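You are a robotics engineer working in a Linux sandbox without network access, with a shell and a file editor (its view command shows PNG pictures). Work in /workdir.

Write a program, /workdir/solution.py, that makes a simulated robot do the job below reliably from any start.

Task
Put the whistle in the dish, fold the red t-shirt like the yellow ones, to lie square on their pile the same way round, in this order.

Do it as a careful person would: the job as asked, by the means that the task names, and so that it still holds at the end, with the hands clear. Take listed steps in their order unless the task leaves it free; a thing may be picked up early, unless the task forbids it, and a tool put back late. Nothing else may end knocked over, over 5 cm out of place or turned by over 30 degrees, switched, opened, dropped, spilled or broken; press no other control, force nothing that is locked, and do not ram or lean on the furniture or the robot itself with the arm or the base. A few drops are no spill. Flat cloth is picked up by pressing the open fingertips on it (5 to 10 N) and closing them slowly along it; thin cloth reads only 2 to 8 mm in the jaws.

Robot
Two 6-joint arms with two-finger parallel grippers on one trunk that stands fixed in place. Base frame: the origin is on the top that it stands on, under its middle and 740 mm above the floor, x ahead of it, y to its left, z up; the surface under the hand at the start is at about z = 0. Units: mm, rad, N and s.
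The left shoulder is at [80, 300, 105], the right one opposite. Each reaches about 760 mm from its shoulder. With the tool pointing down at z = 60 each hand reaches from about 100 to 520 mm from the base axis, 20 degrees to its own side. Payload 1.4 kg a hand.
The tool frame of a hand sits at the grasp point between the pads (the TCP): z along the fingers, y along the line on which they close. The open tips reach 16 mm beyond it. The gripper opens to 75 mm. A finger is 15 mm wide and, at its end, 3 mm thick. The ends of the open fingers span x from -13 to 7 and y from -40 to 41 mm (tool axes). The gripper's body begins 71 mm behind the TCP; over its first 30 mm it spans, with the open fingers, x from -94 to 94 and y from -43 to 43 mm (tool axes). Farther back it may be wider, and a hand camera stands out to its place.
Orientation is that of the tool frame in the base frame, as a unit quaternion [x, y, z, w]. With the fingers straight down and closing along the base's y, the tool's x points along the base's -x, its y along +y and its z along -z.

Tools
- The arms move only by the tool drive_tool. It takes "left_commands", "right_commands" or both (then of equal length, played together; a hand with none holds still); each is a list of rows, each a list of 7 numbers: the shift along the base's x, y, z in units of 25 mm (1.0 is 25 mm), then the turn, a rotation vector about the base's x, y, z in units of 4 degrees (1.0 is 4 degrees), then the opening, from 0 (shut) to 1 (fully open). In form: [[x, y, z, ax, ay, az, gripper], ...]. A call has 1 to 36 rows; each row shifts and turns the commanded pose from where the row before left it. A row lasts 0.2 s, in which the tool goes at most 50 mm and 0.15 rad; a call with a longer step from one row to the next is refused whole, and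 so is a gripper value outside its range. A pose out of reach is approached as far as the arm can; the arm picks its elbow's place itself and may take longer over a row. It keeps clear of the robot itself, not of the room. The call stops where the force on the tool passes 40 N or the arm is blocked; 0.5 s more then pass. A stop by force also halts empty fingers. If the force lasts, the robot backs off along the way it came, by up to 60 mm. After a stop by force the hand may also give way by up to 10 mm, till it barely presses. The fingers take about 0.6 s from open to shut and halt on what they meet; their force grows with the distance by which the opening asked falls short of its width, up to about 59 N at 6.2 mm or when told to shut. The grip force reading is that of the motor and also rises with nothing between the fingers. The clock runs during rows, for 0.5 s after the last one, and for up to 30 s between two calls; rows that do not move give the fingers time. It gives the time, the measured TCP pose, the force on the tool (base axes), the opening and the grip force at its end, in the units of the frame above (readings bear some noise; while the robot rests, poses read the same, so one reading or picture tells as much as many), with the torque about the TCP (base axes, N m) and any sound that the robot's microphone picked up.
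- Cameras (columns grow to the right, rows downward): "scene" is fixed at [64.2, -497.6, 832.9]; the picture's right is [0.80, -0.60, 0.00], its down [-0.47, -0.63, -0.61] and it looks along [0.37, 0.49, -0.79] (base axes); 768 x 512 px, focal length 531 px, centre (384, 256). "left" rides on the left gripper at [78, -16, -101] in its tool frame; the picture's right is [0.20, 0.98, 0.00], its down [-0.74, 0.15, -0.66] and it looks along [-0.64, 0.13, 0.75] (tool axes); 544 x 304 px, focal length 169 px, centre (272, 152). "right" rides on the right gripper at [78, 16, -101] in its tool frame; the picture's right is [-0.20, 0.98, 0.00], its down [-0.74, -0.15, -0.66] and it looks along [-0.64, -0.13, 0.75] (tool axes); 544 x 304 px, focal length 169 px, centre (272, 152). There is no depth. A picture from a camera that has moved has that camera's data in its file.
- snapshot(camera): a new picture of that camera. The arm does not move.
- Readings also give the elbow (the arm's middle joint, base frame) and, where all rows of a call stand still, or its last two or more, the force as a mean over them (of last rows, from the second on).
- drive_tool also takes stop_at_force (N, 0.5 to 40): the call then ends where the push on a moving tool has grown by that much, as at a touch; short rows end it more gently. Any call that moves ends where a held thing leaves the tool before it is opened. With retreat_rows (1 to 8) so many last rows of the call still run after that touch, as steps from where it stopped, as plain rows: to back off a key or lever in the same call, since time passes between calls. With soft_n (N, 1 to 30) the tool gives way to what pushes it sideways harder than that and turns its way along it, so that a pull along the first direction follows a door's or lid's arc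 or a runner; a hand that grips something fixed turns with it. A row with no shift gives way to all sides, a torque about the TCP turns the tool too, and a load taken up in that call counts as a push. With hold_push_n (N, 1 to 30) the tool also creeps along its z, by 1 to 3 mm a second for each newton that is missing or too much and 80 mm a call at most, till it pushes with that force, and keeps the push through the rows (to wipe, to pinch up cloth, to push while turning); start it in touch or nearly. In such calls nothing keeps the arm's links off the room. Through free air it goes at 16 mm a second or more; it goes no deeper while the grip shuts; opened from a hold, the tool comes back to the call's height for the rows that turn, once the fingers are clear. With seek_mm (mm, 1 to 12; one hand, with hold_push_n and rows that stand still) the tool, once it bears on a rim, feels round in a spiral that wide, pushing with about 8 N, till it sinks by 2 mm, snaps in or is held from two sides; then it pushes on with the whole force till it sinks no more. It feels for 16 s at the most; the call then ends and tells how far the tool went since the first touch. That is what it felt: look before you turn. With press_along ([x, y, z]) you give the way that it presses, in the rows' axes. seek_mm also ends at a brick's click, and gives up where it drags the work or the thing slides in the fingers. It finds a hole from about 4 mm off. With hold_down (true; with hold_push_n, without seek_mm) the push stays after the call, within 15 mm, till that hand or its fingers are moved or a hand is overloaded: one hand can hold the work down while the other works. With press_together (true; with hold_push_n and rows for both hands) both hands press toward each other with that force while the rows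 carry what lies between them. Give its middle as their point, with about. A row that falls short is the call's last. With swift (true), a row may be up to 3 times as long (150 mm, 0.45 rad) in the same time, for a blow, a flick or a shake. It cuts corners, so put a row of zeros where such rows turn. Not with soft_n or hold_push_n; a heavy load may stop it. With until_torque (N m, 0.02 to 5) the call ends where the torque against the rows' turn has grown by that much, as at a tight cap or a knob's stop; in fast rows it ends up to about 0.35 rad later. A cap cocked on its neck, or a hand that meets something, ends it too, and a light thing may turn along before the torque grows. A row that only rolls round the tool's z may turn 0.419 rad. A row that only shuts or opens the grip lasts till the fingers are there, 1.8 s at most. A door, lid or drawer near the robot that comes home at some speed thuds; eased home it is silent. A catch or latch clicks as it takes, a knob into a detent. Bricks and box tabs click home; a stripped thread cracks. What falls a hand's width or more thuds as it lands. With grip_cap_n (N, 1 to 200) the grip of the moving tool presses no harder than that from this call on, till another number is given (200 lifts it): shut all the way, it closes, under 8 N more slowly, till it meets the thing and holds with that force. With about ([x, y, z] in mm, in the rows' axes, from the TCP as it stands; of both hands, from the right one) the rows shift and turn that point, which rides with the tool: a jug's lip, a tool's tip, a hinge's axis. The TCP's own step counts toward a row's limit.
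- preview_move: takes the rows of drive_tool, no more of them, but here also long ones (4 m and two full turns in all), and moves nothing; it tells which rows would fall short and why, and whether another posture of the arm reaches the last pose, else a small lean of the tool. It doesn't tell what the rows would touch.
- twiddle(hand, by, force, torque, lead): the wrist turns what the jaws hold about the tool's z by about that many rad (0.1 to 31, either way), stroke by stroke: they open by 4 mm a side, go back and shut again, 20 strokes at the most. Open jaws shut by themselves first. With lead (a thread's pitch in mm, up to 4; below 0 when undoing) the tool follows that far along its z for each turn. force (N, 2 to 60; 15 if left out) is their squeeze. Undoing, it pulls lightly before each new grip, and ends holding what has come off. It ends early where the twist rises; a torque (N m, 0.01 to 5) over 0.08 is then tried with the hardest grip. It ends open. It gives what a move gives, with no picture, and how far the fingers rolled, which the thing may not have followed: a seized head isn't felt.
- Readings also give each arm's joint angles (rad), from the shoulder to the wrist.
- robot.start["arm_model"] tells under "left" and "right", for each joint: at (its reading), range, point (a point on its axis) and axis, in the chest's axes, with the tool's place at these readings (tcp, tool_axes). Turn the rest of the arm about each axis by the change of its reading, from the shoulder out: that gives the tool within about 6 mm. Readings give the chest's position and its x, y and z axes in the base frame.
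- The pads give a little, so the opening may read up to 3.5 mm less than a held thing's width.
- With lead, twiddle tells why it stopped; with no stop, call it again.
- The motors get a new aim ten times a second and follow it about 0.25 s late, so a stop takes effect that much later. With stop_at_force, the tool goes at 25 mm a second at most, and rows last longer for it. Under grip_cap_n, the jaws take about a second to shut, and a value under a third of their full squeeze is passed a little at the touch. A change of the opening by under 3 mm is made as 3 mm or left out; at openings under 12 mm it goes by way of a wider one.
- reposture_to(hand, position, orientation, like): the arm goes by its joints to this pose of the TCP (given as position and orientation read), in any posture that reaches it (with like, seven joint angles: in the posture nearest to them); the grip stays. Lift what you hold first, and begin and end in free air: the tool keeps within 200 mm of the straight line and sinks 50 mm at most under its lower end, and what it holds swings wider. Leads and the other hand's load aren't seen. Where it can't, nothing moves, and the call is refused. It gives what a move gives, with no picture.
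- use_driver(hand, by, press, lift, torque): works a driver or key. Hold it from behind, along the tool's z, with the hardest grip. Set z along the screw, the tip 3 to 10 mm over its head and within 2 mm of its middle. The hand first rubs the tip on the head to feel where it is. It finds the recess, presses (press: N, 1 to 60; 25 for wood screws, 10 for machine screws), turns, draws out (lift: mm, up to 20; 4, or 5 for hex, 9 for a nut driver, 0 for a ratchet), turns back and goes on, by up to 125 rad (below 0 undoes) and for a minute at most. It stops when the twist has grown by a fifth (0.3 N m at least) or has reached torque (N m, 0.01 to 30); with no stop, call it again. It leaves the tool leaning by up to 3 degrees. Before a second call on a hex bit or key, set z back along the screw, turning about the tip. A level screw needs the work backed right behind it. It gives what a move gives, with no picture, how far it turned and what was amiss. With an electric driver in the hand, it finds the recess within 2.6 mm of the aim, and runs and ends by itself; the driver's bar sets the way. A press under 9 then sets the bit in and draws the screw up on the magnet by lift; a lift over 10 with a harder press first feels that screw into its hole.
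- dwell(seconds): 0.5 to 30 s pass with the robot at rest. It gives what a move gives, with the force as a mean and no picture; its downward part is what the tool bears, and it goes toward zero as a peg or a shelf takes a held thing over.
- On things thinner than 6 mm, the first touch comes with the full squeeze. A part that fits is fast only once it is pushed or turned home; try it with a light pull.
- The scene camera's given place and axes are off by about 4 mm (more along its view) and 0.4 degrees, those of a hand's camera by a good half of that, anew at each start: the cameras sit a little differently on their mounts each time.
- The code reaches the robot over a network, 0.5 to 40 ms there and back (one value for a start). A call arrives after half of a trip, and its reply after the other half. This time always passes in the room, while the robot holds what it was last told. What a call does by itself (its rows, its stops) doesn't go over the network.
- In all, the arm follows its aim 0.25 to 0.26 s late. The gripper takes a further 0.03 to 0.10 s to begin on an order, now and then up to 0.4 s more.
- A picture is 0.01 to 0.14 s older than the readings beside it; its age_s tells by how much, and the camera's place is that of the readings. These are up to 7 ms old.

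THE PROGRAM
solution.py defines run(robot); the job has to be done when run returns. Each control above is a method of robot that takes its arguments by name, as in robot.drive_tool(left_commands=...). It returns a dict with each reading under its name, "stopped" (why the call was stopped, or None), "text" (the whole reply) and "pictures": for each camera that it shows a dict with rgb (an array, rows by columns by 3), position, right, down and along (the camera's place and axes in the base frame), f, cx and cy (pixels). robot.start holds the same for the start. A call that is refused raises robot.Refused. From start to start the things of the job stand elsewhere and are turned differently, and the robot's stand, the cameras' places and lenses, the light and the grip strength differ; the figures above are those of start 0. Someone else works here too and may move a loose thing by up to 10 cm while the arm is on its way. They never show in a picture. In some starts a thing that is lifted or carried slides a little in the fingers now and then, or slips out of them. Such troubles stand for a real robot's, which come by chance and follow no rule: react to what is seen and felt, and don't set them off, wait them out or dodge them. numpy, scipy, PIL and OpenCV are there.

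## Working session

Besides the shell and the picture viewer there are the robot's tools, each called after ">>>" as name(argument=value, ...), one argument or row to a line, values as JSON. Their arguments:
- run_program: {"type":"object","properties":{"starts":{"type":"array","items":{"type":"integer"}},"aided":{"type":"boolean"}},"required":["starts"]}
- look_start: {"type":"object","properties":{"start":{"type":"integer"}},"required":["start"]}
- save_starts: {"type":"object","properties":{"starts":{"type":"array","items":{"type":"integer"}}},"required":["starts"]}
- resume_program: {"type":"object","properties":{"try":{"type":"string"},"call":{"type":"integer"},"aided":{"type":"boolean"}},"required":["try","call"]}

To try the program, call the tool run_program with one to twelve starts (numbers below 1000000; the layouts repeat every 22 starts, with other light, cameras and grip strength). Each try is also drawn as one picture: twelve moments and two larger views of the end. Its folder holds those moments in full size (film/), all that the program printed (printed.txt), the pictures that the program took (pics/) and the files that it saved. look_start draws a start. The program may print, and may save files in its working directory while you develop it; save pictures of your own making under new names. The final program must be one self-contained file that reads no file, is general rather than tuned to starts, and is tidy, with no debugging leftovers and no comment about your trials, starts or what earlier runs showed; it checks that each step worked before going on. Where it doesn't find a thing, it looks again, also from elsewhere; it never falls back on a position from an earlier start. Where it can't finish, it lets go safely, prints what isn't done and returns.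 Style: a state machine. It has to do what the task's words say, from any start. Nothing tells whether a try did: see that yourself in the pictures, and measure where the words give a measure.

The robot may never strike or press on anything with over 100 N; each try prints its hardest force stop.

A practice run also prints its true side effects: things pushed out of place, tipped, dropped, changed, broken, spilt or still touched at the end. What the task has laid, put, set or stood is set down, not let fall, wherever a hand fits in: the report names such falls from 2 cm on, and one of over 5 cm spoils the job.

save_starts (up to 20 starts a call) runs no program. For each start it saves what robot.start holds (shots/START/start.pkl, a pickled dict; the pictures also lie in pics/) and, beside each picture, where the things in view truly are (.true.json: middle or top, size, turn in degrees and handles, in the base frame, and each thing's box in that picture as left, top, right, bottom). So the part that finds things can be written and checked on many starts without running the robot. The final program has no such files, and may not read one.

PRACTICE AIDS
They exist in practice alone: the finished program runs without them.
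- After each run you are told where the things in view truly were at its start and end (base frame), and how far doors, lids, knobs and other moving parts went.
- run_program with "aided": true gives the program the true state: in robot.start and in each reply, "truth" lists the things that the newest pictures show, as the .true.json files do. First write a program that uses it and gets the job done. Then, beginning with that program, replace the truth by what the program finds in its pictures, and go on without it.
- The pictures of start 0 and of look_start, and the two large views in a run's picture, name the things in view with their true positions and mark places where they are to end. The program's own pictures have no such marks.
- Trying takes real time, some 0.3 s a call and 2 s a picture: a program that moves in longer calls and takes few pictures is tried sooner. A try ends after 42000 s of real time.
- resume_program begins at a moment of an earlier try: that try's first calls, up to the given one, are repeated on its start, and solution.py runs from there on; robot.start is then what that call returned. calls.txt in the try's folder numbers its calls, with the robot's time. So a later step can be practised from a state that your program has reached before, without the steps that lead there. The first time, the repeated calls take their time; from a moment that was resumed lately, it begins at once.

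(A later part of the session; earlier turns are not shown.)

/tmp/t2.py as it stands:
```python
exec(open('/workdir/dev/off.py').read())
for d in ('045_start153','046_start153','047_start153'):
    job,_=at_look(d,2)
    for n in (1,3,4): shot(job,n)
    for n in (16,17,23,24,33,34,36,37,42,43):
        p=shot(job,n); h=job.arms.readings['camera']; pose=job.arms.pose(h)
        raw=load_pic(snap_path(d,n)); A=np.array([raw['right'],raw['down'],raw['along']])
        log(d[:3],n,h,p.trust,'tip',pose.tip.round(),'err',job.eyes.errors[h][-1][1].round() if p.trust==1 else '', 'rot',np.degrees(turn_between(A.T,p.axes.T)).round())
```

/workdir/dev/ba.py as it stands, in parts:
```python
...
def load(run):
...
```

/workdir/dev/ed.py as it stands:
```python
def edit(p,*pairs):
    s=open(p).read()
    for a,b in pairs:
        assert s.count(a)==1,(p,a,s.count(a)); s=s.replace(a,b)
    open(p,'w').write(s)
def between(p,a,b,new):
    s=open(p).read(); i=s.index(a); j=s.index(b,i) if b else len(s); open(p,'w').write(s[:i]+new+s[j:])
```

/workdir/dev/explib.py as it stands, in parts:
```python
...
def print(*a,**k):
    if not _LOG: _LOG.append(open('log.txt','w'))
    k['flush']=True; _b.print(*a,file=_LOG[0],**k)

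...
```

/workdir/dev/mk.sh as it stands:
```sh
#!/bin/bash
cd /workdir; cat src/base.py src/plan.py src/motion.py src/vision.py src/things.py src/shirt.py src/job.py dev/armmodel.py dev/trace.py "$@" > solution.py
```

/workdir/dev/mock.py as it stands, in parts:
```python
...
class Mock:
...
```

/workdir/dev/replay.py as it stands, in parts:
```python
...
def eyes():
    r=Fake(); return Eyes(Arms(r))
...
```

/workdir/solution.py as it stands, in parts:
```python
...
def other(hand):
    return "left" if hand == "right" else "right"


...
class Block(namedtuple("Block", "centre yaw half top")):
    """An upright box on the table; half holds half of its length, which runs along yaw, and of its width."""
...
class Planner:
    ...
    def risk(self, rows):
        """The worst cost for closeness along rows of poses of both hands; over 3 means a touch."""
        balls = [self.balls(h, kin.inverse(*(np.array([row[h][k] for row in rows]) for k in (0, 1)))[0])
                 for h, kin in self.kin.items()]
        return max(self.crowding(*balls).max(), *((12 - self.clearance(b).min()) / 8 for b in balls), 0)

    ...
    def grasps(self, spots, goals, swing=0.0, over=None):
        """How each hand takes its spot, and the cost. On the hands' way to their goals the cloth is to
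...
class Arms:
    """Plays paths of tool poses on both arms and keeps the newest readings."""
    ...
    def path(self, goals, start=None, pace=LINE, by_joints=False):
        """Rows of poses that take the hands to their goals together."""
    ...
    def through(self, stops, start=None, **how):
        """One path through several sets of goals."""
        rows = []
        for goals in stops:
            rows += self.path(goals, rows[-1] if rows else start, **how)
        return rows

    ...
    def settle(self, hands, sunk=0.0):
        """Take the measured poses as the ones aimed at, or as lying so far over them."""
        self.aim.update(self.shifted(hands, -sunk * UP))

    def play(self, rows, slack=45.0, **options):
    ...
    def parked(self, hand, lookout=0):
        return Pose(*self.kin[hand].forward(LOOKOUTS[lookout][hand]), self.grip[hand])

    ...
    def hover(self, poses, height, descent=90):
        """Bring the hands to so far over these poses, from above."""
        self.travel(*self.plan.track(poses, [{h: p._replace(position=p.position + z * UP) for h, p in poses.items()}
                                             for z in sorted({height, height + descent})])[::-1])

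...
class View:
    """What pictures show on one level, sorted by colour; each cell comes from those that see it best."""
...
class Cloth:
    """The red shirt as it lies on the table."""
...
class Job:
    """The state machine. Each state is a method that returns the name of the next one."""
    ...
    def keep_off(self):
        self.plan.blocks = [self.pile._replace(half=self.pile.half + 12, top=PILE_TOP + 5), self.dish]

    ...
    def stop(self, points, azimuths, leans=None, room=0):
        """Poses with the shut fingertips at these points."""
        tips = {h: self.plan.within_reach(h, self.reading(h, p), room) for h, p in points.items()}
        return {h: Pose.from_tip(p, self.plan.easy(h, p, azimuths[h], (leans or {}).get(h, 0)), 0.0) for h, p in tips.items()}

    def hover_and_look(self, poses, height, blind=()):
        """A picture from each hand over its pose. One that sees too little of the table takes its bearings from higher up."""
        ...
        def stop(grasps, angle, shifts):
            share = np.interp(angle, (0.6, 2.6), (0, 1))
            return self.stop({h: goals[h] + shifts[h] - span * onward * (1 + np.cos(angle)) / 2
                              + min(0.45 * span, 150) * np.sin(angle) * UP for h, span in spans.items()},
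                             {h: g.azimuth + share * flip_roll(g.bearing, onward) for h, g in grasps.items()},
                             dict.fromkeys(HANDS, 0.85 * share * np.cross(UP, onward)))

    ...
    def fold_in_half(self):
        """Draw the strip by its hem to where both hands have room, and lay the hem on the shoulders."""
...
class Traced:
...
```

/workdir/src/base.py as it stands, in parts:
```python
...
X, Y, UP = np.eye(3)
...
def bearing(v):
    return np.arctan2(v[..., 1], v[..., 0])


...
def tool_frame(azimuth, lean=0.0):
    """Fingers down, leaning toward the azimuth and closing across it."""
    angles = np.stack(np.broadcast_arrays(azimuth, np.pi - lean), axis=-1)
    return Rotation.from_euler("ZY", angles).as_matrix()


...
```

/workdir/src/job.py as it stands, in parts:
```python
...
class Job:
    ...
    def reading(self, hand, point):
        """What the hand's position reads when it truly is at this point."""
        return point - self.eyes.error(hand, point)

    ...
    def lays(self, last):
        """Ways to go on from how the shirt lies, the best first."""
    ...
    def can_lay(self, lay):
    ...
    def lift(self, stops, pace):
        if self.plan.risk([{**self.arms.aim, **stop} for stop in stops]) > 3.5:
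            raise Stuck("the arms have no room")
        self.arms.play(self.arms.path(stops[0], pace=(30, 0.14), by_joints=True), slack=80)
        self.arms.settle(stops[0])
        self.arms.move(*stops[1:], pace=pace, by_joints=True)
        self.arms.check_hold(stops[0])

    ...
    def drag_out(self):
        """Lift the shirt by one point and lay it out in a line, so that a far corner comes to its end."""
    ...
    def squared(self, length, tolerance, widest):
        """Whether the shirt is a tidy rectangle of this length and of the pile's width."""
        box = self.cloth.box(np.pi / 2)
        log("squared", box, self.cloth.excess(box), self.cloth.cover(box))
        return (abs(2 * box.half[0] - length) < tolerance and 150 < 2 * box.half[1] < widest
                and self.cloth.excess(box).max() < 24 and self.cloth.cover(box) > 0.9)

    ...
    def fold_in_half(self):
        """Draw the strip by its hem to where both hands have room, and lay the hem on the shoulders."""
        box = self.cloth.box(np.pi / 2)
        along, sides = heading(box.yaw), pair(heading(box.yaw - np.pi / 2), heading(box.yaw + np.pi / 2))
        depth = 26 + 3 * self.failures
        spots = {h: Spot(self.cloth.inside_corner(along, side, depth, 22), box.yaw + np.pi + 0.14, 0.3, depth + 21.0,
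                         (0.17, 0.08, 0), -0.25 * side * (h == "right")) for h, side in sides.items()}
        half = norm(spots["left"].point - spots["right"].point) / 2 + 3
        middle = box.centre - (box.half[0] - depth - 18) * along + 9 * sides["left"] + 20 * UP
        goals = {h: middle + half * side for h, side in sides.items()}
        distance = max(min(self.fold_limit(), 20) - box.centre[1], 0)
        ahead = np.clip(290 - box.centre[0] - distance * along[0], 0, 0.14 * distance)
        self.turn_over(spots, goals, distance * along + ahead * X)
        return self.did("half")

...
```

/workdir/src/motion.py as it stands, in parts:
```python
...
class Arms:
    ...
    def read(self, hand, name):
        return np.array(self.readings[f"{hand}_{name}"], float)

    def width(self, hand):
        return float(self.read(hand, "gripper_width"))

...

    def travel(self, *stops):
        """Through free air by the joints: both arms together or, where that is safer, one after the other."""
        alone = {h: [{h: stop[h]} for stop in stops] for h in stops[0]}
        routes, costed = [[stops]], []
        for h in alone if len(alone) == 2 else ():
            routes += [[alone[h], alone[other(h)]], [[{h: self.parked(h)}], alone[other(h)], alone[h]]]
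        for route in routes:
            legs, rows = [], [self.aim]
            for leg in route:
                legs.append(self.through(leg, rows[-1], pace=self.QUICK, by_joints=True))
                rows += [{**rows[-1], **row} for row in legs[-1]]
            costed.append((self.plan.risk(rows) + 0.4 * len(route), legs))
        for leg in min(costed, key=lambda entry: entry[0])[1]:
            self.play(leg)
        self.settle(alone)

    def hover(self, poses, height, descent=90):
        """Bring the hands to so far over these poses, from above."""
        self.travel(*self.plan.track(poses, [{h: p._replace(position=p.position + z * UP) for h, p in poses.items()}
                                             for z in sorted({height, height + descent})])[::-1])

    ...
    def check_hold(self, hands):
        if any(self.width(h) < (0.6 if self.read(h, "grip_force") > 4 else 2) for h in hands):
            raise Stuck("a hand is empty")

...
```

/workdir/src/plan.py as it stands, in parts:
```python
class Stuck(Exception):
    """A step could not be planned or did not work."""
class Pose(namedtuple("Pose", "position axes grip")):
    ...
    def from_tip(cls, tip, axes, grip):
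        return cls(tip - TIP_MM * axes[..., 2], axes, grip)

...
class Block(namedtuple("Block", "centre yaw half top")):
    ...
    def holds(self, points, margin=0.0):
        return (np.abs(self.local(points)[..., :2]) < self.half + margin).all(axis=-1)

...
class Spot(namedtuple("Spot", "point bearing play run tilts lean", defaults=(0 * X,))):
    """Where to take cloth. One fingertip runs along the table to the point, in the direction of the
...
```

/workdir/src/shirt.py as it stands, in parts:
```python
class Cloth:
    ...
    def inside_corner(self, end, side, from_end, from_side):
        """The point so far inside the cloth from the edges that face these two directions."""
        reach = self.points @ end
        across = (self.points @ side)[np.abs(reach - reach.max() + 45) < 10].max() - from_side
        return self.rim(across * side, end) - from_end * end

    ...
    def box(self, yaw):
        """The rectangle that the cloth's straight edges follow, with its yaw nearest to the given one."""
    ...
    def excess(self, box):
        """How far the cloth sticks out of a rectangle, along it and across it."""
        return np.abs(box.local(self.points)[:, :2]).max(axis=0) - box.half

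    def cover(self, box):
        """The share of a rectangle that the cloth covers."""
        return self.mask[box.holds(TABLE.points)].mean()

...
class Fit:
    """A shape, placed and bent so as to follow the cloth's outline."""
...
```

```bash
cd /workdir; cat src/vision.py src/things.py
```

```text
class Grid:
    """Square cells over a part of the table; the first index runs along x, the second along y."""

    def __init__(self, low, high, cell):
        self.low, self.cell = at_height(low, 0), cell
        steps = [np.arange(a, b, cell) for a, b in zip(low[:2], high[:2])]
        self.points = np.stack(np.meshgrid(*steps, [0.0], indexing="ij"), axis=-1)[:, :, 0]

    def sample(self, image, points, order=0):
        index = np.moveaxis((points - self.low)[..., :2], -1, 0) / self.cell
        return ndimage.map_coordinates(image.astype(np.float32), index, order=order, mode="nearest")

    def depth(self, mask):
        """Distance to the outline of the mask: above zero inside it, below zero outside."""
        inside, outside = (cv2.distanceTransform(np.uint8(m), cv2.DIST_L2, 5) for m in (mask, ~mask))
        return np.where(mask, inside - 0.5, 0.5 - outside) * self.cell

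    def disc(self, radius):
        size = 2 * int(radius / self.cell + 0.5) + 1
        return cv2.getStructuringElement(cv2.MORPH_ELLIPSE, (size, size))

    def opened(self, mask, radius):
        return cv2.morphologyEx(np.uint8(mask), cv2.MORPH_OPEN, self.disc(radius)) > 0

    def closed(self, mask, radius):
        return cv2.morphologyEx(np.uint8(mask), cv2.MORPH_CLOSE, self.disc(radius)) > 0

    def grown(self, mask, radius):
        return cv2.dilate(np.uint8(mask), self.disc(radius)) > 0

    def rectangle(self, mask):
        """The tightest rectangle round a mask, with the bearing of its long side."""
        centre, size, angle = cv2.minAreaRect(np.float32(self.points[mask][:, :2]))
        angle = np.radians(angle) + (np.pi / 2 if size[0] < size[1] else 0)
        return Block(at_height(centre, 0), wrap(angle, np.pi), (vec(max(size), min(size)) + self.cell) / 2, 0.0)

    def hull(self, mask):
        cells = np.int32(np.argwhere(mask)[:, ::-1])
        return cv2.fillConvexPoly(np.zeros(mask.shape, np.uint8), cv2.convexHull(cells), 1) > 0


TABLE = Grid((40, -800), (680, 500), 2.5)


def blobs(mask):
    """The connected parts of a mask, largest first."""
    labels, count = ndimage.label(mask)
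    sizes = np.bincount(labels.ravel())[1:]
    return [labels == k + 1 for k in np.argsort(-sizes)[:min(count, 8)]]


def detail(image, mask):
    """An image without its noise and its slow changes, within a mask."""
    fine, coarse = (cv2.GaussianBlur(np.float32(image * mask), (0, 0), spread)
                    / (cv2.GaussianBlur(np.float32(mask), (0, 0), spread) + 1e-6) for spread in (1.2, 7))
    return (fine - coarse) * mask


class Picture:
    """A camera picture, with the robot's own parts blanked out."""

    def __init__(self, data, balls, radii, gripper=None):
        self.rgb = np.float32(data["rgb"])
        self.position = np.array(data["position"], float)
        self.axes = np.array([data["right"], data["down"], data["along"]], float)
        self.focal, self.centre = data["f"], vec(data["cx"], data["cy"]) - 0.5
        self.neutral, self.trust = np.zeros(3), 1.0
        self.clear = np.full(self.rgb.shape[:2], 255, np.uint8)
        for pixel, depth, radius in zip(*self.project(balls), radii):
            if depth > radius + 20:
                stretch = np.hypot(1, norm(pixel - self.centre) / self.focal)
                cv2.circle(self.clear, np.int32(pixel).tolist(), int((radius + 8) * self.focal / depth * stretch), 0, -1)
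        if gripper is not None:
            hull = cv2.convexHull(np.int32(self.project(gripper)[0]))
            cv2.fillConvexPoly(self.clear, hull, 0)
            cv2.polylines(self.clear, [hull], True, 0, 9)

    def project(self, points):
        local = (points - self.position) @ self.axes.T
        return self.centre + self.focal * local[..., :2] / np.maximum(local[..., 2:], 1), local[..., 2]

    def flatten(self, grid, z):
        """Logarithms of the colours seen on the level z, against the table top's own, and how well
        each cell is seen (0: not at all)."""
        points = grid.points + z * UP
        pixels, depth = self.project(points)
        pixels = np.float32(np.clip(pixels, -9, 9999))
        colours = cv2.remap(self.rgb, pixels, None, cv2.INTER_LINEAR, borderMode=cv2.BORDER_REPLICATE)
        seen = (cv2.remap(self.clear, pixels, None, cv2.INTER_LINEAR) == 255) & (depth > 1)
        distance = norm(points - self.position)
        steepness = (self.position[2] - z) / distance
        quality = seen * (steepness > 0.35) * steepness ** 2 * self.focal / distance
        return np.log(colours + 8) - self.neutral, self.trust * quality

    def table_colour(self):
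        """The commonest grey on the table, or None where too little of it shows."""
        colours, quality = self.flatten(TABLE, 0)
        colours = colours[(quality > 0) & (np.abs(TABLE.points[..., 0] - 305) < 195)]
        colours = colours[np.abs(np.diff(colours)).max(axis=1) < 0.25]
        return np.median(colours, axis=0) if len(colours) > 500 else None


class View:
    """What pictures show on one level, sorted by colour; each cell comes from those that see it best."""

    def __init__(self, pictures, z, choosy=3):
        colours, quality = (np.array(a) for a in zip(*(picture.flatten(TABLE, z) for picture in pictures)))
        weights = (quality / (quality.max(axis=0) + 1e-9))[..., None] ** choosy
        colours = (colours * weights).sum(axis=0) / (weights.sum(axis=0) + 1e-9)
        self.level, self.seen = z, quality.max(axis=0) > 0
        self.light = colours.mean(axis=-1)
        red_green, green_blue = colours[..., 0] - colours[..., 1], colours[..., 1] - colours[..., 2]
        self.grey = self.seen & (np.abs(red_green) < 0.22) & (np.abs(green_blue) < 0.22)
        self.red = self.seen & (red_green - green_blue > 0.35) & (red_green > 0.45)
        self.yellow = self.seen & (green_blue - red_green > 0.25) & (green_blue > 0.45)
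        self.warmth = self.seen * np.minimum(red_green + green_blue, 4 * np.minimum(red_green, green_blue + 0.05))
        self.whiteness = self.seen * (self.light - np.abs(red_green) / 2 - np.abs(green_blue))
        self.bare = self.grey & (np.abs(self.light) < 0.4)

    def grain(self):
        """The fine pattern of the bare table top, and where that shows."""
        bare = ~TABLE.grown(~self.bare, 8)
        return np.clip(detail(self.light, bare), -0.05, 0.05), bare


class Eyes:
    """Takes pictures, and finds where a hand camera truly is from the pattern of the table top."""

    POLE = np.outer(np.arange(30, 900, 25), UP)
    POLE_RADII = np.where(POLE[:, 2] < 130, 45, 18)
    ARM_RADII = np.maximum(Kinematics.RADII, 38)

    def __init__(self, arms):
        self.arms = arms
        self.neutral = {}
        self.grain, self.weight = np.zeros((2,) + TABLE.points.shape[:2], np.float32)
        self.errors = {h: [] for h in HANDS}

    def picture(self, camera):
        data = self.arms.robot.snapshot(camera=camera)["pictures"][camera]
        balls = [self.arms.kin[h].balls(self.arms.joints(h))[:12 if h == camera else None] for h in HANDS]
        radii = [self.ARM_RADII[:len(b)] for b in balls]
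        picture = Picture(data, np.vstack(balls + [self.POLE]), np.concatenate(radii + [self.POLE_RADII]),
                          self.gripper_hull(camera) if camera in HANDS else None)
        if self.neutral.get(camera) is None:
            self.neutral[camera] = picture.table_colour()
        if self.neutral[camera] is not None:
            picture.neutral = self.neutral[camera]
        if camera in HANDS:
            tcp, axes = self.arms.pose(camera).position, picture.axes
            local = axes @ (tcp - picture.position)
            if self.register(picture):
                self.errors[camera].append((tcp, picture.position + local @ picture.axes - tcp,
                                            turn_between(axes.T, picture.axes.T)))
            else:
                shift, twist = self.misreading(camera, tcp)
                picture.trust, picture.axes = 0.3, axes @ turn(-twist)
                picture.position = tcp + shift - local @ picture.axes
        return picture

    def misreading(self, hand, point):
        """The shift and the turn by which a hand near this point truly differs from how it is read."""
        if not self.errors[hand]:
            return np.zeros((2, 3))
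        known = np.array(self.errors[hand])
        return np.average(known[:, 1:], axis=0, weights=1 / (norm(known[:, 0] - point) ** 2 + 30 ** 2) ** 2)

    def error(self, hand, point):
        return self.misreading(hand, point)[0] * vec(1, 1, 0)

    def gripper_hull(self, hand):
        pose, half = self.arms.pose(hand), self.arms.width(hand) / 2
        outline = ((5, half + 3, 12), (-14, half + 3, 16), (-2, half + 22, -62), (-80, half + 30, -55),
                   (-10, 62, -75), (-10, 55, -105), (-80, 55, -130))
        return pose.position + np.array([(x, side * y, z) for side in (-1, 1) for x, y, z in outline]) @ pose.axes.T

    def learn(self, picture):
        """Add the table's pattern from a picture of known pose, where none is known yet."""
        pattern, bare = View([picture], 0).grain()
        new = bare & (self.weight == 0) & (picture.trust == 1)
        self.grain[new], self.weight[new] = pattern[new], 1

    def matches(self, picture, reach):
        """Points of the table as the picture places them, and where their pattern truly lies."""
        pattern, bare = View([picture], 0).grain()
        padded, side, pairs = np.pad(self.grain, reach), 12, []
        for i in range(side, len(bare) - side, 7):
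            for j in range(side, len(bare[0]) - side, 7):
                patch = np.s_[i - side:i + side, j - side:j + side]
                if bare[patch].mean() > 0.7 and self.weight[patch].mean() > 0.6:
                    window = padded[i - side:i + side + 2 * reach, j - side:j + side + 2 * reach]
                    _, score, _, at = cv2.minMaxLoc(cv2.matchTemplate(window, pattern[patch], cv2.TM_CCOEFF_NORMED))
                    if score > 0.45:
                        pairs.append(TABLE.points[i, j] + np.outer((0, TABLE.cell), vec(at[1] - reach, at[0] - reach, 0)))
        return np.swapaxes(np.reshape(pairs, (-1, 2, 3)), 0, 1)

    def register(self, picture):
        """Correct the picture's pose; tells whether that worked."""
        position, axes, change = picture.position, picture.axes, np.zeros(6)

        def pose(change):
            return position + 9 * change[:3], axes @ turn(0.06 * change[3:]).T

        def misses(change):
            place, turned = pose(change)
            world = rays @ turned
            return (place - world * place[2] / world[:, 2:] - true)[:, :2]

        def residuals(change, spread):
            miss = misses(change)
            return np.append(miss / np.hypot(spread, norm(miss))[:, None], change / 2)

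        for reach, spreads in ((24, (25, 10, 5)), (8, (5, 3)), (4, (3,))):
            seen, true = self.matches(picture, reach)
            if len(seen) < 12:
                break
            rays = (seen - picture.position) @ picture.axes.T
            for spread in spreads:
                change = optimize.least_squares(residuals, change, args=(spread,), max_nfev=30).x
            picture.position, picture.axes = pose(change)
        else:
            if (norm(misses(change)) < 3).sum() > max(10, 0.6 * len(seen)) and np.abs(change).max() < 4:
                return True
        picture.position, picture.axes = position, axes
        return False


WHISTLE_HALF, DISH_HALF, PILE_HALF = vec(27, 11), vec(51, 36), vec(108, 88)
WHISTLE_TOP, DISH_TOP, PILE_TOP = 22.0, 18.0, 50.0
FOLDED_HALF = vec(114, 94)


def find_box(strength, seen, levels, half, limit):
    """The patch that stands out in strength and comes nearest to a rectangle of this size, or None."""
    best, area = None, 4 * half.prod() / TABLE.cell ** 2
    for level in levels:
        labels, _ = ndimage.label(strength > level, np.ones((3, 3)))
        sizes = np.bincount(labels.ravel())
        for label in np.flatnonzero((sizes > 0.3 * area) & (sizes < 2 * area)):
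            patch = labels == label
            box, hull = TABLE.rectangle(patch), TABLE.hull(patch)
            around = TABLE.grown(hull, 12) & ~TABLE.grown(hull, 5)
            misfit = (np.abs(box.half - half).sum() + 30 * max(0.85 - hull.sum() * TABLE.cell ** 2 / (4 * box.half.prod()), 0)
                      + 25 * (strength[around] > level - 0.08).mean() + 25 * max(0.8 - seen[around].mean(), 0))
            if misfit < limit:
                best, limit = box, misfit
    return best


def find_whistle(pictures, area):
    view = View(pictures, WHISTLE_TOP / 2)
    cloth = TABLE.grown(TABLE.opened(view.red | view.yellow, 20), 12)
    top = TABLE.grown(TABLE.opened(view.grey & (view.light > -0.4), 8), 45)
    strength = np.where(area & top & view.seen & ~cloth, view.warmth, 9)
    box = find_box(strength, view.seen, np.arange(0.25, 1.3, 0.1), WHISTLE_HALF, 17)
    return box and box._replace(top=WHISTLE_TOP)


def find_dish(pictures, area):
    view = View(pictures, DISH_TOP - 2)
    cloth = TABLE.closed(TABLE.opened(view.red | view.yellow, 15), 60)
    box = find_box(view.whiteness * (area & ~cloth), view.seen, np.arange(0.08, 0.6, 0.05), DISH_HALF, 11)
    return box and box._replace(top=DISH_TOP)


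def footprint(pictures, colour, levels, area):
    """The rectangle that a thick flat thing of this colour covers on all of the levels, or None."""
    parts = [blobs(TABLE.closed(TABLE.opened(getattr(View(pictures, z), colour) & area, 4), 15)) for z in levels]
    common = all(parts) and np.all([TABLE.hull(part[0]) for part in parts], axis=0)
    return TABLE.rectangle(common) if np.any(common) else None


def find_pile(pictures, area):
    """The yellow pile, with its yaw pointing from the collar to the fold, or None."""
    box = footprint(pictures, "yellow", (PILE_TOP - 4, 14), area)
    if box is None or np.abs(box.half - PILE_HALF).max() > 14:
        return None
    view = View(pictures, PILE_TOP - 4)
    printed = box.local(TABLE.points[box.holds(TABLE.points, -20) & view.seen & ~view.yellow])[:, 0]
    return box._replace(yaw=wrap(box.yaw + np.pi * (printed.mean() < 0)), top=PILE_TOP) if len(printed) else None


def front_edge(pictures):
    """How far ahead the table top reaches."""
    bare = blobs(TABLE.opened(View(pictures, 0).bare, 8))
    return np.percentile(TABLE.points[bare[0]][:, 0], 99.5) + 12
```

```bash
cd /workdir; cat > /tmp/t291.py <<'E'
import sys,os,importlib.util,pickle,numpy as np,glob
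sys.path.insert(0,'/workdir/dev'); sys.dont_write_bytecode=True
import mock
spec=importlib.util.spec_from_file_location('sol','/workdir/solution.py'); m=importlib.util.module_from_spec(spec); spec.loader.exec_module(m)
os.makedirs('/tmp/mock2',exist_ok=True); os.chdir('/tmp/mock2')
class P:
    def __init__(s,D): s.D=D
    def flatten(s,g,z): return np.float32(s.D['colours']),np.float32(s.D['quality'])
class Done(Exception): pass
R=[]
def travel(self,*stops):
    alone = {h: [{h: stop[h]} for stop in stops] for h in stops[0]}
    routes, costed = [[stops]], []
    for h in alone if len(alone) == 2 else ():
        routes += [[alone[h], alone[m.other(h)]], [[{h: self.parked(h)}], alone[m.other(h)], alone[h]]]
    for route in routes:
        legs, rows = [], [self.aim]
        for leg in route:
            legs.append(self.through(leg, rows[-1], pace=self.QUICK, by_joints=True))
            rows += [{**rows[-1], **row} for row in legs[-1]]
        costed.append((self.plan.risk(rows) + 0.4 * len(route), legs,self.plan.risk(rows)))
    b=min(costed, key=lambda entry: entry[0]); R.append(round(float(b[2]),2))
    for leg in b[1]: self.play(leg)
    self.settle(alone)
if not os.environ.get('PLAIN'): m.Arms.travel=travel
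def hl(self,poses,height,blind=()):
    for k in (0,70,0): self.arms.hover(poses,height+k,*(() if not k and len(R)%3==0 else (0,)))
    return {}
m.Job.hover_and_look=hl
def grasp(self,grasps,height=60,known=()):
    self.hover_and_look({h: g.pose for h, g in grasps.items()}, height)
    R.append(('grasp',round(float(self.plan.risk([{**self.arms.aim,**{h:g.pose for h,g in grasps.items()}}])),2))); raise Done
m.Job.grasp=grasp
for f in sys.argv[1:]:
    D=pickle.load(open(f,'rb'))
    if D['history'][-1:]!=['second side']: continue
    j=m.Job(m.Traced(mock.Mock(m))); j.pile=m.Block(*D['pile']); j.dish=m.Block(*D['dish']); j.front=D['front']; j.eyes.errors=D['errors']; j.failures=D['failures']; j.keep_off()
    j.arms.travel({h:j.arms.parked(h) for h in m.HANDS}); R.clear()
    j.cloth=m.Cloth(m.View([P(D)],6))
    try: j.fold_in_half()
    except Done: pass
    except m.Stuck as e: R.append(str(e))
    print(f[14:],R,flush=True)
E
python3 /tmp/t291.py /workdir/runs/062_start*/look_*.pkl 2>&1 | grep -v MOCK
```

```text
062_start286/look_06.pkl [0.0, 0.0, 0.0, 0.0, 0.47, 0.47, ('grasp', 1.19)]
062_start286/look_18.pkl [0.0, 0.0, 0.0, 0.0, 0.0, 0.0, ('grasp', 1.32)]
062_start286/look_19.pkl [0.0, 0.0, 0.0, 0.0, 0.0, 0.0, ('grasp', 0.24)]
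062_start286/look_20.pkl [0.0, 0.0, 0.0, 0.0, 0.0, 0.4, ('grasp', 0.57)]
062_start287/look_09.pkl [0.0, 0.0, 0.0, 0.0, 0.0, 0.0, ('grasp', 1.15)]
062_start288/look_10.pkl [0.0, 0.0, 0.0, 0.0, 0.0, 0.0, ('grasp', 0.46)]
062_start288/look_22.pkl [0.0, 0.0, 0.0, 0.0, 0.0, 0.0, ('grasp', 0.14)]
062_start288/look_23.pkl [0.0, 0.0, 0.0, 0.0, 0.0, 0.0, ('grasp', 0.41)]
062_start289/look_10.pkl [0.0, 0.0, 0.0, 0.0, 0.0, 0.0, ('grasp', 1.32)]
062_start289/look_26.pkl [0.0, 0.0, 0.0, 0.0, 0.0, 0.0, ('grasp', 0.08)]
062_start290/look_09.pkl [0.0, 0.0, 0.0, 0.0, 0.0, 0.0, ('grasp', 1.08)]
062_start290/look_26.pkl [0.0, 0.0, 0.0, 0.0, 0.0, 0.0, ('grasp', 0.26)]
062_start291/look_06.pkl [0.0, 0.0, 0.0, 0.07, 0.07, 0.0, ('grasp', 0.31)]
062_start291/look_07.pkl [0.0, 0.0, 0.0, 2.54, 2.3, 2.34, ('grasp', 2.36)]
062_start291/look_08.pkl [0.0, 0.0, 0.0, 3.77, 2.52, 2.51, ('grasp', 2.43)]
062_start291/look_09.pkl [0.0, 0.0, 0.0, 3.26, 2.6, 2.61, ('grasp', 2.61)]
062_start291/look_18.pkl [0.0, 0.0, 0.0, 0.0, 0.0, 0.0, ('grasp', 0.53)]
062_start291/look_19.pkl [0.0, 0.0, 0.0, 0.0, 0.09, 0.08, ('grasp', 0.39)]
062_start291/look_20.pkl [0.0, 0.0, 0.0, 0.0, 0.0, 0.0, ('grasp', 0.12)]
062_start291/look_21.pkl [0.0, 0.0, 0.0, 0.0, 0.28, 0.28, ('grasp', 0.0)]
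062_start292/look_12.pkl [0.0, 0.0, 0.0, 0.0, 0.0, 0.0, ('grasp', 0.0)]
062_start292/look_23.pkl [0.0, 0.0, 0.0, 0.17, 0.73, 0.23, ('grasp', 0.54)]
062_start293/look_10.pkl [0.0, 0.0, 0.0, 0.0, 0.0, 0.0, ('grasp', 0.32)]
062_start293/look_21.pkl [0.0, 0.0, 0.0, 0.0, 0.0, 0.0, ('grasp', 0.89)]
062_start294/look_12.pkl [0.01, 0.0, 0.0, 0.0, 0.0, 0.0, ('grasp', 0.86)]
062_start294/look_27.pkl [0.0, 0.0, 0.0, 0.34, 0.27, 0.27, ('grasp', 0.49)]
062_start295/look_13.pkl [0.02, 0.03, 0.0, 0.33, 0.32, 0.0, ('grasp', 1.17)]
062_start295/look_26.pkl [0.01, 0.0, 0.0, 0.0, 0.21, 0.36, ('grasp', 2.04)]
062_start296/look_20.pkl [0.0, 0.0, 0.0, 0.71, 0.0, 0.0, ('grasp', 0.0)]
062_start297/look_11.pkl [0.0, 0.0, 0.0, 0.24, 0.0, 0.0, ('grasp', 0.87)]
062_start297/look_25.pkl [0.0, 0.0, 0.0, 0.0, 0.0, 0.43, ('grasp', 1.74)]
```

```bash
cd /workdir; python3 - <<'E'
s=open('/tmp/t291.py').read()
s=s.replace("if D['history'][-1:]!=['second side']: continue","last=(D['history'] or [None])[-1]\n    if last in ('second side','stack'): continue")
s=s.replace("    try: j.fold_in_half()","""    j.history=D['history']; j.fit=max((m.Fit(j.cloth,sh) for sh in m.SHAPES),key=lambda f:f.score)
    j.near_corner=lambda point,end,side,depth:(j.hover_and_look({'right':m.Pose.from_tip(j.reading("right", point) + 25 * end - 15 * side, m.tool_frame(m.bearing(side), 0.45), 0.3)},75),point)[1]
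    j.search=lambda *a:j.pile; m.keep=lambda a,b:b; j.eyes.picture=lambda c:None
    if last=='half': st='stack'
    elif last=='first side': st='fold_second_side'
    else:
        st='drag_out'
        for j.choice in j.lays(last):
            if j.can_lay(j.choice): st='lay'; break
    R.append(j.choice.name if st=='lay' else st)
    try: getattr(j,st)()""")
s=s.replace("    for k in (0,70,0): self.arms.hover(poses,height+k,*(() if not k and len(R)%3==0 else (0,)))","    self.arms.hover(poses,height); self.arms.hover(poses,height+70,0); self.arms.hover(poses,height,0)")
open('/tmp/t2.py','w').write(s)
E
(OMP_NUM_THREADS=1 python3 /tmp/t2.py /workdir/runs/062_start2{86,87,88,89,90,91}/look_*.pkl 2>&1 | grep -v MOCK > /tmp/a.txt &  OMP_NUM_THREADS=1 python3 /tmp/t2.py /workdir/runs/062_start29[2-7]/look_*.pkl 2>&1 | grep -v MOCK > /tmp/b.txt; wait); cat /tmp/a.txt /tmp/b.txt | grep "stack\|second" ; cat /tmp/a.txt /tmp/b.txt | grep -v "stack\|second" | grep " [1-9]\.\|[a-z] [a-z]* [a-z]"
```

```text
062_start286/look_05.pkl ['fold_second_side', 0.0, 0.0, 0.0, 0.0, 0.0, 0.0, ('grasp', 0.0)]
062_start286/look_07.pkl ['stack', 0.0, 0.0, 0.0, 0.0, 0.0, 0.0, 0.0, 0.0, 0.08, 0.0, 0.0, ('grasp', 0.64)]
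062_start286/look_17.pkl ['fold_second_side', 0.0, 0.0, 0.0, 0.0, 0.0, 0.0, ('grasp', 0.0)]
062_start286/look_21.pkl ['stack', 0.0, 0.0, 0.0, 0.0, 0.0, 0.0, 0.0, 0.0, 0.28, 0.02, 0.6, ('grasp', 1.06)]
062_start287/look_08.pkl ['fold_second_side', 0.0, 0.0, 0.0, 0.0, 0.0, 0.0, ('grasp', 0.0)]
062_start287/look_10.pkl ['stack', 0.0, 0.0, 0.0, 0.0, 0.0, 0.0, 0.0, 0.0, 0.04, 0.13, 0.14, ('grasp', 0.65)]
062_start288/look_09.pkl ['fold_second_side', 0.0, 0.0, 0.0, 0.0, 0.0, 0.0, ('grasp', 0.0)]
062_start288/look_11.pkl ['stack', 0.0, 0.0, 0.0, 0.0, 0.0, 0.0, 0.0, 0.0, 0.04, 0.0, 0.0, ('grasp', 0.0)]
062_start288/look_21.pkl ['fold_second_side', 0.0, 0.0, 0.0, 0.0, 0.0, 0.0, ('grasp', 0.0)]
062_start288/look_24.pkl ['stack', 0.0, 0.0, 0.0, 0.0, 0.0, 0.0, 0.0, 0.0, 0.06, 0.06, 0.06, ('grasp', 0.06)]
062_start289/look_09.pkl ['fold_second_side', 0.0, 0.0, 0.0, 0.0, 0.0, 0.0, ('grasp', 0.0)]
062_start289/look_11.pkl ['stack', 0.0, 0.0, 0.0, 0.0, 0.0, 0.0, 0.0, 0.0, 0.0, 0.02, 0.01, ('grasp', 0.1)]
062_start289/look_25.pkl ['fold_second_side', 0.0, 0.0, 0.0, 0.0, 0.0, 0.0, ('grasp', 0.0)]
062_start289/look_27.pkl ['stack', 0.0, 0.0, 0.0, 0.0, 0.0, 0.0, 0.0, 0.0, 0.0, 0.0, 0.0, ('grasp', 0.73)]
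062_start290/look_08.pkl ['fold_second_side', 0.0, 0.0, 0.0, 0.0, 0.0, 0.0, ('grasp', 0.0)]
062_start290/look_10.pkl ['stack', 0.0, 0.0, 0.0, 0.0, 0.0, 0.0, 0.0, 0.0, 0.2, 0.0, 0.0, ('grasp', 0.12)]
062_start290/look_25.pkl ['fold_second_side', 0.0, 0.0, 0.0, 0.0, 0.0, 0.0, ('grasp', 0.0)]
062_start291/look_05.pkl ['fold_second_side', 0.0, 0.0, 0.0, 0.0, 0.0, 0.0, ('grasp', 0.0)]
062_start291/look_17.pkl ['fold_second_side', 0.0, 0.0, 0.0, 0.0, 0.0, 0.0, ('grasp', 0.0)]
062_start292/look_11.pkl ['fold_second_side', 0.0, 0.0, 0.0, 0.0, 0.0, 0.0, ('grasp', 0.0)]
062_start292/look_13.pkl ['stack', 0.0, 0.0, 0.0, 0.0, 0.0, 0.0, 0.0, 0.0, 0.24, 0.23, 0.29, ('grasp', 0.38)]
062_start292/look_22.pkl ['fold_second_side', 0.0, 0.0, 0.0, 0.0, 0.0, 0.0, ('grasp', 0.0)]
062_start292/look_24.pkl ['stack', 0.0, 0.0, 0.0, 0.0, 0.0, 0.0, 0.0, 0.0, 0.0, 0.0, 0.0, ('grasp', 0.88)]
062_start293/look_09.pkl ['fold_second_side', 0.0, 0.0, 0.0, 0.0, 0.0, 0.0, ('grasp', 0.0)]
062_start293/look_11.pkl ['stack', 0.0, 0.0, 0.0, 0.0, 0.0, 0.0, 0.0, 0.0, 0.0, 0.0, 0.0, ('grasp', 0.99)]
062_start293/look_20.pkl ['fold_second_side', 0.0, 0.0, 0.0, 0.0, 0.0, 0.0, ('grasp', 0.0)]
062_start293/look_22.pkl ['stack', 0.0, 0.0, 0.0, 0.0, 0.0, 0.0, 0.0, 0.0, 0.05, 0.0, 0.0, ('grasp', 0.51)]
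062_start294/look_11.pkl ['fold_second_side', 0.0, 0.0, 0.0, 0.0, 0.0, 0.0, ('grasp', 0.0)]
062_start294/look_13.pkl ['stack', 0.0, 0.0, 0.0, 0.0, 0.0, 0.0, 0.0, 0.0, 0.04, 0.03, 0.72, ('grasp', 1.11)]
062_start294/look_26.pkl ['fold_second_side', 0.0, 0.0, 0.0, 0.0, 0.0, 0.0, ('grasp', 0.0)]
062_start295/look_12.pkl ['fold_second_side', 0.0, 0.0, 0.0, 0.0, 0.0, 0.0, ('grasp', 0.0)]
062_start295/look_14.pkl ['stack', 0.0, 0.0, 0.0, 0.0, 0.0, 0.0, 0.0, 0.0, 0.0, 0.0, 0.0, ('grasp', 0.2)]
062_start295/look_25.pkl ['fold_second_side', 0.0, 0.0, 0.0, 0.0, 0.0, 0.0, ('grasp', 0.0)]
062_start296/look_19.pkl ['fold_second_side', 0.0, 0.0, 0.0, 0.0, 0.0, 0.0, ('grasp', 0.0)]
062_start296/look_21.pkl ['stack', 0.0, 0.0, 0.0, 0.0, 0.0, 0.0, 0.0, 0.0, 0.02, 0.02, 0.73, ('grasp', 2.08)]
062_start297/look_10.pkl ['fold_second_side', 0.0, 0.0, 0.0, 0.0, 0.0, 0.0, ('grasp', 0.0)]
062_start297/look_12.pkl ['stack', 0.0, 0.0, 0.0, 0.0, 0.0, 0.0, 0.0, 0.0, 0.55, 0.41, 1.66, ('grasp', 1.99)]
062_start297/look_24.pkl ['fold_second_side', 0.0, 0.0, 0.0, 0.0, 0.0, 0.0, ('grasp', 0.0)]
062_start297/look_26.pkl ['stack', 0.0, 0.0, 0.0, 0.0, 0.0, 0.0, 0.0, 0.0, 0.92, 0.33, 0.19, ('grasp', 1.15)]
```

```bash
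cd /workdir; PYTHONPATH=dev python3 - <<'E'
from ed import *
edit('src/motion.py',
 ("    def travel(self, *stops):","    def travel(self, *stops, most_risk=np.inf):"),
 ("""            costed.append((self.plan.risk(rows) + 0.4 * len(route), legs))
        for leg in min(costed, key=lambda entry: entry[0])[1]:
""","""            costed.append((self.plan.risk(rows), legs))
        risk, legs = min(costed, key=lambda entry: entry[0] + 0.4 * len(entry[1]))
        if risk > most_risk:
            raise Stuck("the arms have no room")
        for leg in legs:
"""),
 ("for z in sorted({height, height + descent})])[::-1])","for z in sorted({height, height + descent})])[::-1], most_risk=2.4)"),
)
edit('src/job.py',
 ("""        return (abs(2 * box.half[0] - length) < tolerance and 150 < 2 * box.half[1] < widest
                and self.cloth.excess(box).max() < 24 and self.cloth.cover(box) > 0.9)""",
  """        return (abs(2 * box.half[0] - length) < tolerance and 150 < 2 * box.half[1] < widest and self.cloth.cover(box) > 0.9
                and self.cloth.excess(box).max() < 24 and not self.pile.holds(self.cloth.points).any())"""),
 ('''"""Whether the shirt is a tidy rectangle of this length and of the pile's width."""''','''"""Whether the shirt lies beside the pile as a tidy rectangle of this length and of the pile's width."""'''),
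 ("""        self.arms.settle(stops[0])
""","""        self.arms.settle(stops[0])
        self.arms.check_hold(stops[0])
"""),
 ("""        depth = 26 + 3 * self.failures
        spots = {h: Spot(self.cloth.inside_corner(along, side, depth, 22), box.yaw + np.pi + 0.14, 0.3, depth + 21.0,
                         (0.17, 0.08, 0), -0.25 * side * (h == "right")) for h, side in sides.items()}
""","""        depth, aside = 26 + 4 * self.failures, (3 + 3 * self.failures) * sides["left"]
        spots = {h: Spot(self.cloth.inside_corner(along, side, depth, 22 - aside @ side), box.yaw + np.pi + 0.14, 0.3, depth + 21.0,
                         (0.17, 0.08, 0), -0.25 * side * (h == "right")) for h, side in sides.items()}
"""),
 ('+ 9 * sides["left"] + 20 * UP','+ 9 * sides["left"] + aside + 20 * UP'),
)
E
dev/mk.sh
cat > /tmp/t3.py <<'E'
exec(open('/tmp/t291.py').read().split("for f in sys.argv")[0].replace("def travel(self,*stops):","def travel(self,*stops,most_risk=0):"))
def hl(self,poses,height,blind=()):
    self.arms.hover(poses,height); self.arms.hover(poses,height+70,0); self.arms.hover(poses,height,0); return {}
m.Job.hover_and_look=hl
for f in sys.argv[1:]:
    D=pickle.load(open(f,'rb'))
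    if D['history'][-1:]!=['stack']: continue
    j=m.Job(m.Traced(mock.Mock(m))); j.pile=m.Block(*D['pile']); j.dish=m.Block(*D['dish']); j.front=D['front']; j.eyes.errors=D['errors']; j.failures=D['failures']; j.keep_off(); j.history=D['history']
    j.arms.travel({h:j.arms.parked(h) for h in m.HANDS}); R.clear()
    j.cloth=m.Cloth(m.View([P(D)],65))
    try: j.drag_out()
    except Done: pass
    except m.Stuck as e: R.append(str(e))
    print(f[14:],R,flush=True)
E
python3 /tmp/t3.py /workdir/runs/06[12]_start*/look_*.pkl 2>&1 | grep -v MOCK | awk '{print}' | grep -v "0.0, 0.0, 0.0, 0.0, ('grasp', 0.0)"
```

```text
061_start278/look_13.pkl [0.0, 0.0, 0.52, 0.52, ('grasp', 0.51)]
061_start285/look_12.pkl [0.0, 0.0, 0.07, 0.07, ('grasp', 0.0)]
061_start285/look_13.pkl [0.0, 2.07, 1.69, 1.69, ('grasp', 2.16)]
061_start285/look_25.pkl [0.0, 0.0, 0.12, 0.12, ('grasp', 0.0)]
062_start286/look_09.pkl [0.0, 1.05, 0.8, 0.8, ('grasp', 0.86)]
062_start287/look_11.pkl [0.0, 0.0, 0.52, 0.53, ('grasp', 0.51)]
062_start292/look_14.pkl [0.0, 2.75, 2.75, 0.8, ('grasp', 0.62)]
```

```bash
cd /workdir; for s in 286 297; do grep -n "whistle\|close" runs/062_start$s/log.txt | head -14 | cut -c1-200; grep -B8 "not in the jaws" runs/062_start$s/log.txt | cut -c1-200; done; grep -B6 -A10 "TROUBLE stopped" runs/062_start296/log.txt | cut -c1-260
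```

```text
12:STATE find_whistle
17:whistle <472,158 63d 54x23> dish <507,254 10d 101x72>
18:STATE pick_whistle
21:close <472,158 63d 54x23> <471,156 67d 56x22>
29:TROUBLE the whistle is not in the jaws @
30:STATE find_whistle
35:whistle <548,132 27d 39x20> dish <507,254 10d 103x73>
36:STATE pick_whistle
39:close <548,132 27d 39x20> <540,123 39d 29x20>
47:STATE place_whistle
51:close <507,254 10d 103x73> <507,253 8d 102x72>
59:STATE find_whistle
64:whistle <488,246 9d 49x21> dish <507,254 10d 103x73>
765:STATE find_whistle
close <472,158 63d 54x23> <471,156 67d 56x22>
[16] w18 t9.4 | l [466, 160, 67] F[-2, 0, 0] w58.5 g0 
[17] w19 t10.5 | l [465, 159, 38] F[1, 0, 1] w58.5 g0 
[18] w20 t11.4 | l [465, 159, 19] F[0, 0, 1] w58.5 g0 
[19] w22 t13.3 | l [464, 159, 17] F[0, 1, 4] w58.5 g0 
[20] w23 t14.0 | l [462, 158, 17] F[0, 1, -1] w58.5 g0 
[21] w26 t18.1 | l [464, 159, 18] F[-2, 0, 0] w0.0 g21 
[22] w28 t20.4 | l [462, 160, 94] F[0, 0, -1] w48.4 g0 
TROUBLE the whistle is not in the jaws @
12:STATE find_whistle
17:whistle <518,121 -86d 51x22> dish <518,250 -82d 101x72>
18:STATE pick_whistle
21:close <518,121 -86d 51x22> <515,119 84d 56x22>
29:TROUBLE the whistle is not in the jaws @
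30:STATE find_whistle
35:whistle <475,90 -90d 52x22> dish <518,250 -82d 100x72>
36:STATE pick_whistle
39:close <475,90 -90d 52x22> <475,89 -90d 55x22>
47:STATE place_whistle
50:close <518,250 -82d 100x72> <514,247 -82d 100x71>
56:STATE find_whistle
61:whistle <520,243 -81d 58x21> dish <519,250 -82d 102x73>
close <518,121 -86d 51x22> <515,119 84d 56x22>
[16] w18 t9.8 | l [516, 134, 60] F[-2, 1, -1] w58.5 g0 
[17] w20 t10.9 | l [518, 134, 43] F[-1, 1, 0] w58.5 g0 
[18] w20 t11.8 | l [518, 134, 22] F[2, 0, 0] w58.5 g0 
[19] w22 t13.7 | l [518, 134, 19] F[1, 1, 5] w58.5 g0 
[20] w23 t14.4 | l [516, 134, 19] F[-3, 1, 0] w58.5 g0 
[21] w26 t17.7 | l [517, 134, 22] F[0, 1, -1] w0.0 g17 
[22] w28 t20.2 | l [516, 135, 91] F[-1, 0, -2] w49.0 g0 
TROUBLE the whistle is not in the jaws @
  aim left [-4,-3,5] [0,1,-0] miss [2,2,0]
  aim right [-5,-3,6] [2,-2,-1] miss [0,0,0]
[100] w1073 t133.9 | l [416, -142, 27] F[0, 0, 0] w41.3 g0 | r [130, -534, 25] F[0, -2, 4] w40.6 g0 
[101] w1126 t136.8 | l [414, -158, 21] F[-1, 3, 4] w1.9 g9 | r [133, -525, 24] F[0, -3, 8] w3.8 g13 
[102] w1148 t137.8 | l [392, -150, 48] F[-3, 3, -1] w1.8 g8 | r [146, -507, 67] F[-2, 2, -1] w3.8 g12 
[103] w1200 t140.5 | l [413, -96, 330] F[0, 0, 0] w0.3 g0 | r [343, -510, 344] F[0, 0, 0] w3.8 g12 stopped in row 8 (left hand): the held thing left the tool; the commanded pose is now the measured one stopped in row 8 (left hand): the held thing left the tool
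TROUBLE stopped in row 8 (left hand): the held thing left the tool; the commanded pose is now the measured one @lift>move>play
[104] w1238 t142.6 | r [348, -521, 47] F[1, -1, 2] w3.7 g12 
[105] w1285 t144.9 | l [395, -77, 397] F[-2, 3, -4] w33.4 g0 | r [341, -520, 121] F[1, 0, 0] w33.8 g0 
STATE inspect
[106] w1293 t147.4 | l [391, 201, 464] F[1, 0, 3] w22.4 g0 | r [255, -558, 369] F[1, 0, -1] w22.7 g0 
[107] snap 39 scene {own_corners:[[420,-295,2],[406,-526,1],[364,-526,45],[216,-356,21]] neck:[349,-537,17] lies_open:0.30 top_z:74}
[108] snap 40 left 
[109] snap 41 right 
LOOK 6 call 109 [sleeves] hem left -0.17 area 42356 print 0 hidden 0.00 trust [1,1,1]
STATE drag_out
[110] w1298 t150.9 | r [427, -374, 122] F[-2, 1, -2] w40.6 g0 
```

```bash
cd /workdir; grep "^pile" runs/062_start286/log.txt; sed -n 30,48p runs/062_start286/log.txt | cut -c1-160; ls runs/062_start286/pics | head -40 | tr '\n' ' '; python3 - <<'E'
import json
for k in (12,15):
    S=json.load(open(f'/workdir/runs/062_start286/state_{k:03d}.json'))
    print([ (t['name'],t.get('centre'),t.get('turn_deg',t.get('yaw_deg'))) for t in S['truth'] if 'whistle' in t['name']])
E
```

```text
pile <280,242 -4d 213x194> front 584 
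STATE find_whistle
[23] w29 t22.2 | l [440, 336, 391] F[0, -2, -3] w24.6 g0 | r [354, -198, 328] F[-1, 1, -2] w22.6 g0 
[24] snap 12 scene {own_corners:[[420,-312,36],[419,-369,1],[364,-412,1],[396,-258,15]] neck:[337,-343,2] lies_open:0.20 top_z:85}
[25] snap 13 left 
[26] snap 14 right 
whistle <548,132 27d 39x20> dish <507,254 10d 103x73>
STATE pick_whistle
[27] w34 t24.7 | l [528, 145, 131] F[-5, 1, -2] w58.5 g0 
[28] snap 15 left 
close <548,132 27d 39x20> <540,123 39d 29x20>
[29] w37 t27.6 | l [534, 128, 60] F[1, -1, 1] w58.5 g0 
[30] w38 t28.7 | l [530, 129, 38] F[3, -1, 1] w58.5 g0 
[31] w39 t29.6 | l [532, 128, 23] F[0, 0, 1] w58.5 g0 
[32] w40 t31.5 | l [532, 128, 14] F[-1, -1, 6] w58.5 g0 
[33] w41 t32.2 | l [532, 128, 15] F[-1, 1, 1] w58.5 g0 
[34] w44 t35.7 | l [531, 128, 16] F[-1, 1, 0] w17.2 g17 
[35] w45 t36.6 | l [527, 131, 37] F[0, 0, -2] w17.2 g17 
STATE place_whistle
[36] w49 t39.6 | l [501, 264, 173] F[0, 0, 0] w17.2 g17 
000_left.json 000_left.png 000_right.json 000_right.png 000_scene.json 000_scene.png 001_scene.json 001_scene.png 003_scene.json 003_scene.png 004_left.json 004_left.png 005_right.json 005_right.png 007_scene.json 007_scene.png 008_left.json 008_left.png 009_right.json 009_right.png 011_scene.json 011_scene.png 012_left.json 012_left.png 013_right.json 013_right.png 015_left.json 015_left.png 026_scene.json 026_scene.png 027_left.json 027_left.png 028_right.json 028_right.png 030_left.json 030_left.png 041_left.json 041_left.png 042_scene.json 042_scene.png [('whistle', [551.0, 127.0, 11.0], None)]
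[('whistle', [551.0, 127.0, 11.0], None)]
```

```bash
cd /workdir; python3 - <<'E'
import cv2,numpy as np
a=cv2.imread('runs/062_start286/pics/027_left.png'); b=cv2.imread('runs/062_start286/pics/030_left.png')
cv2.imwrite('dev/m0.png',cv2.resize(np.vstack([a,b]),None,fx=2,fy=2,interpolation=cv2.INTER_CUBIC))
E
```

```text
(no output)
```

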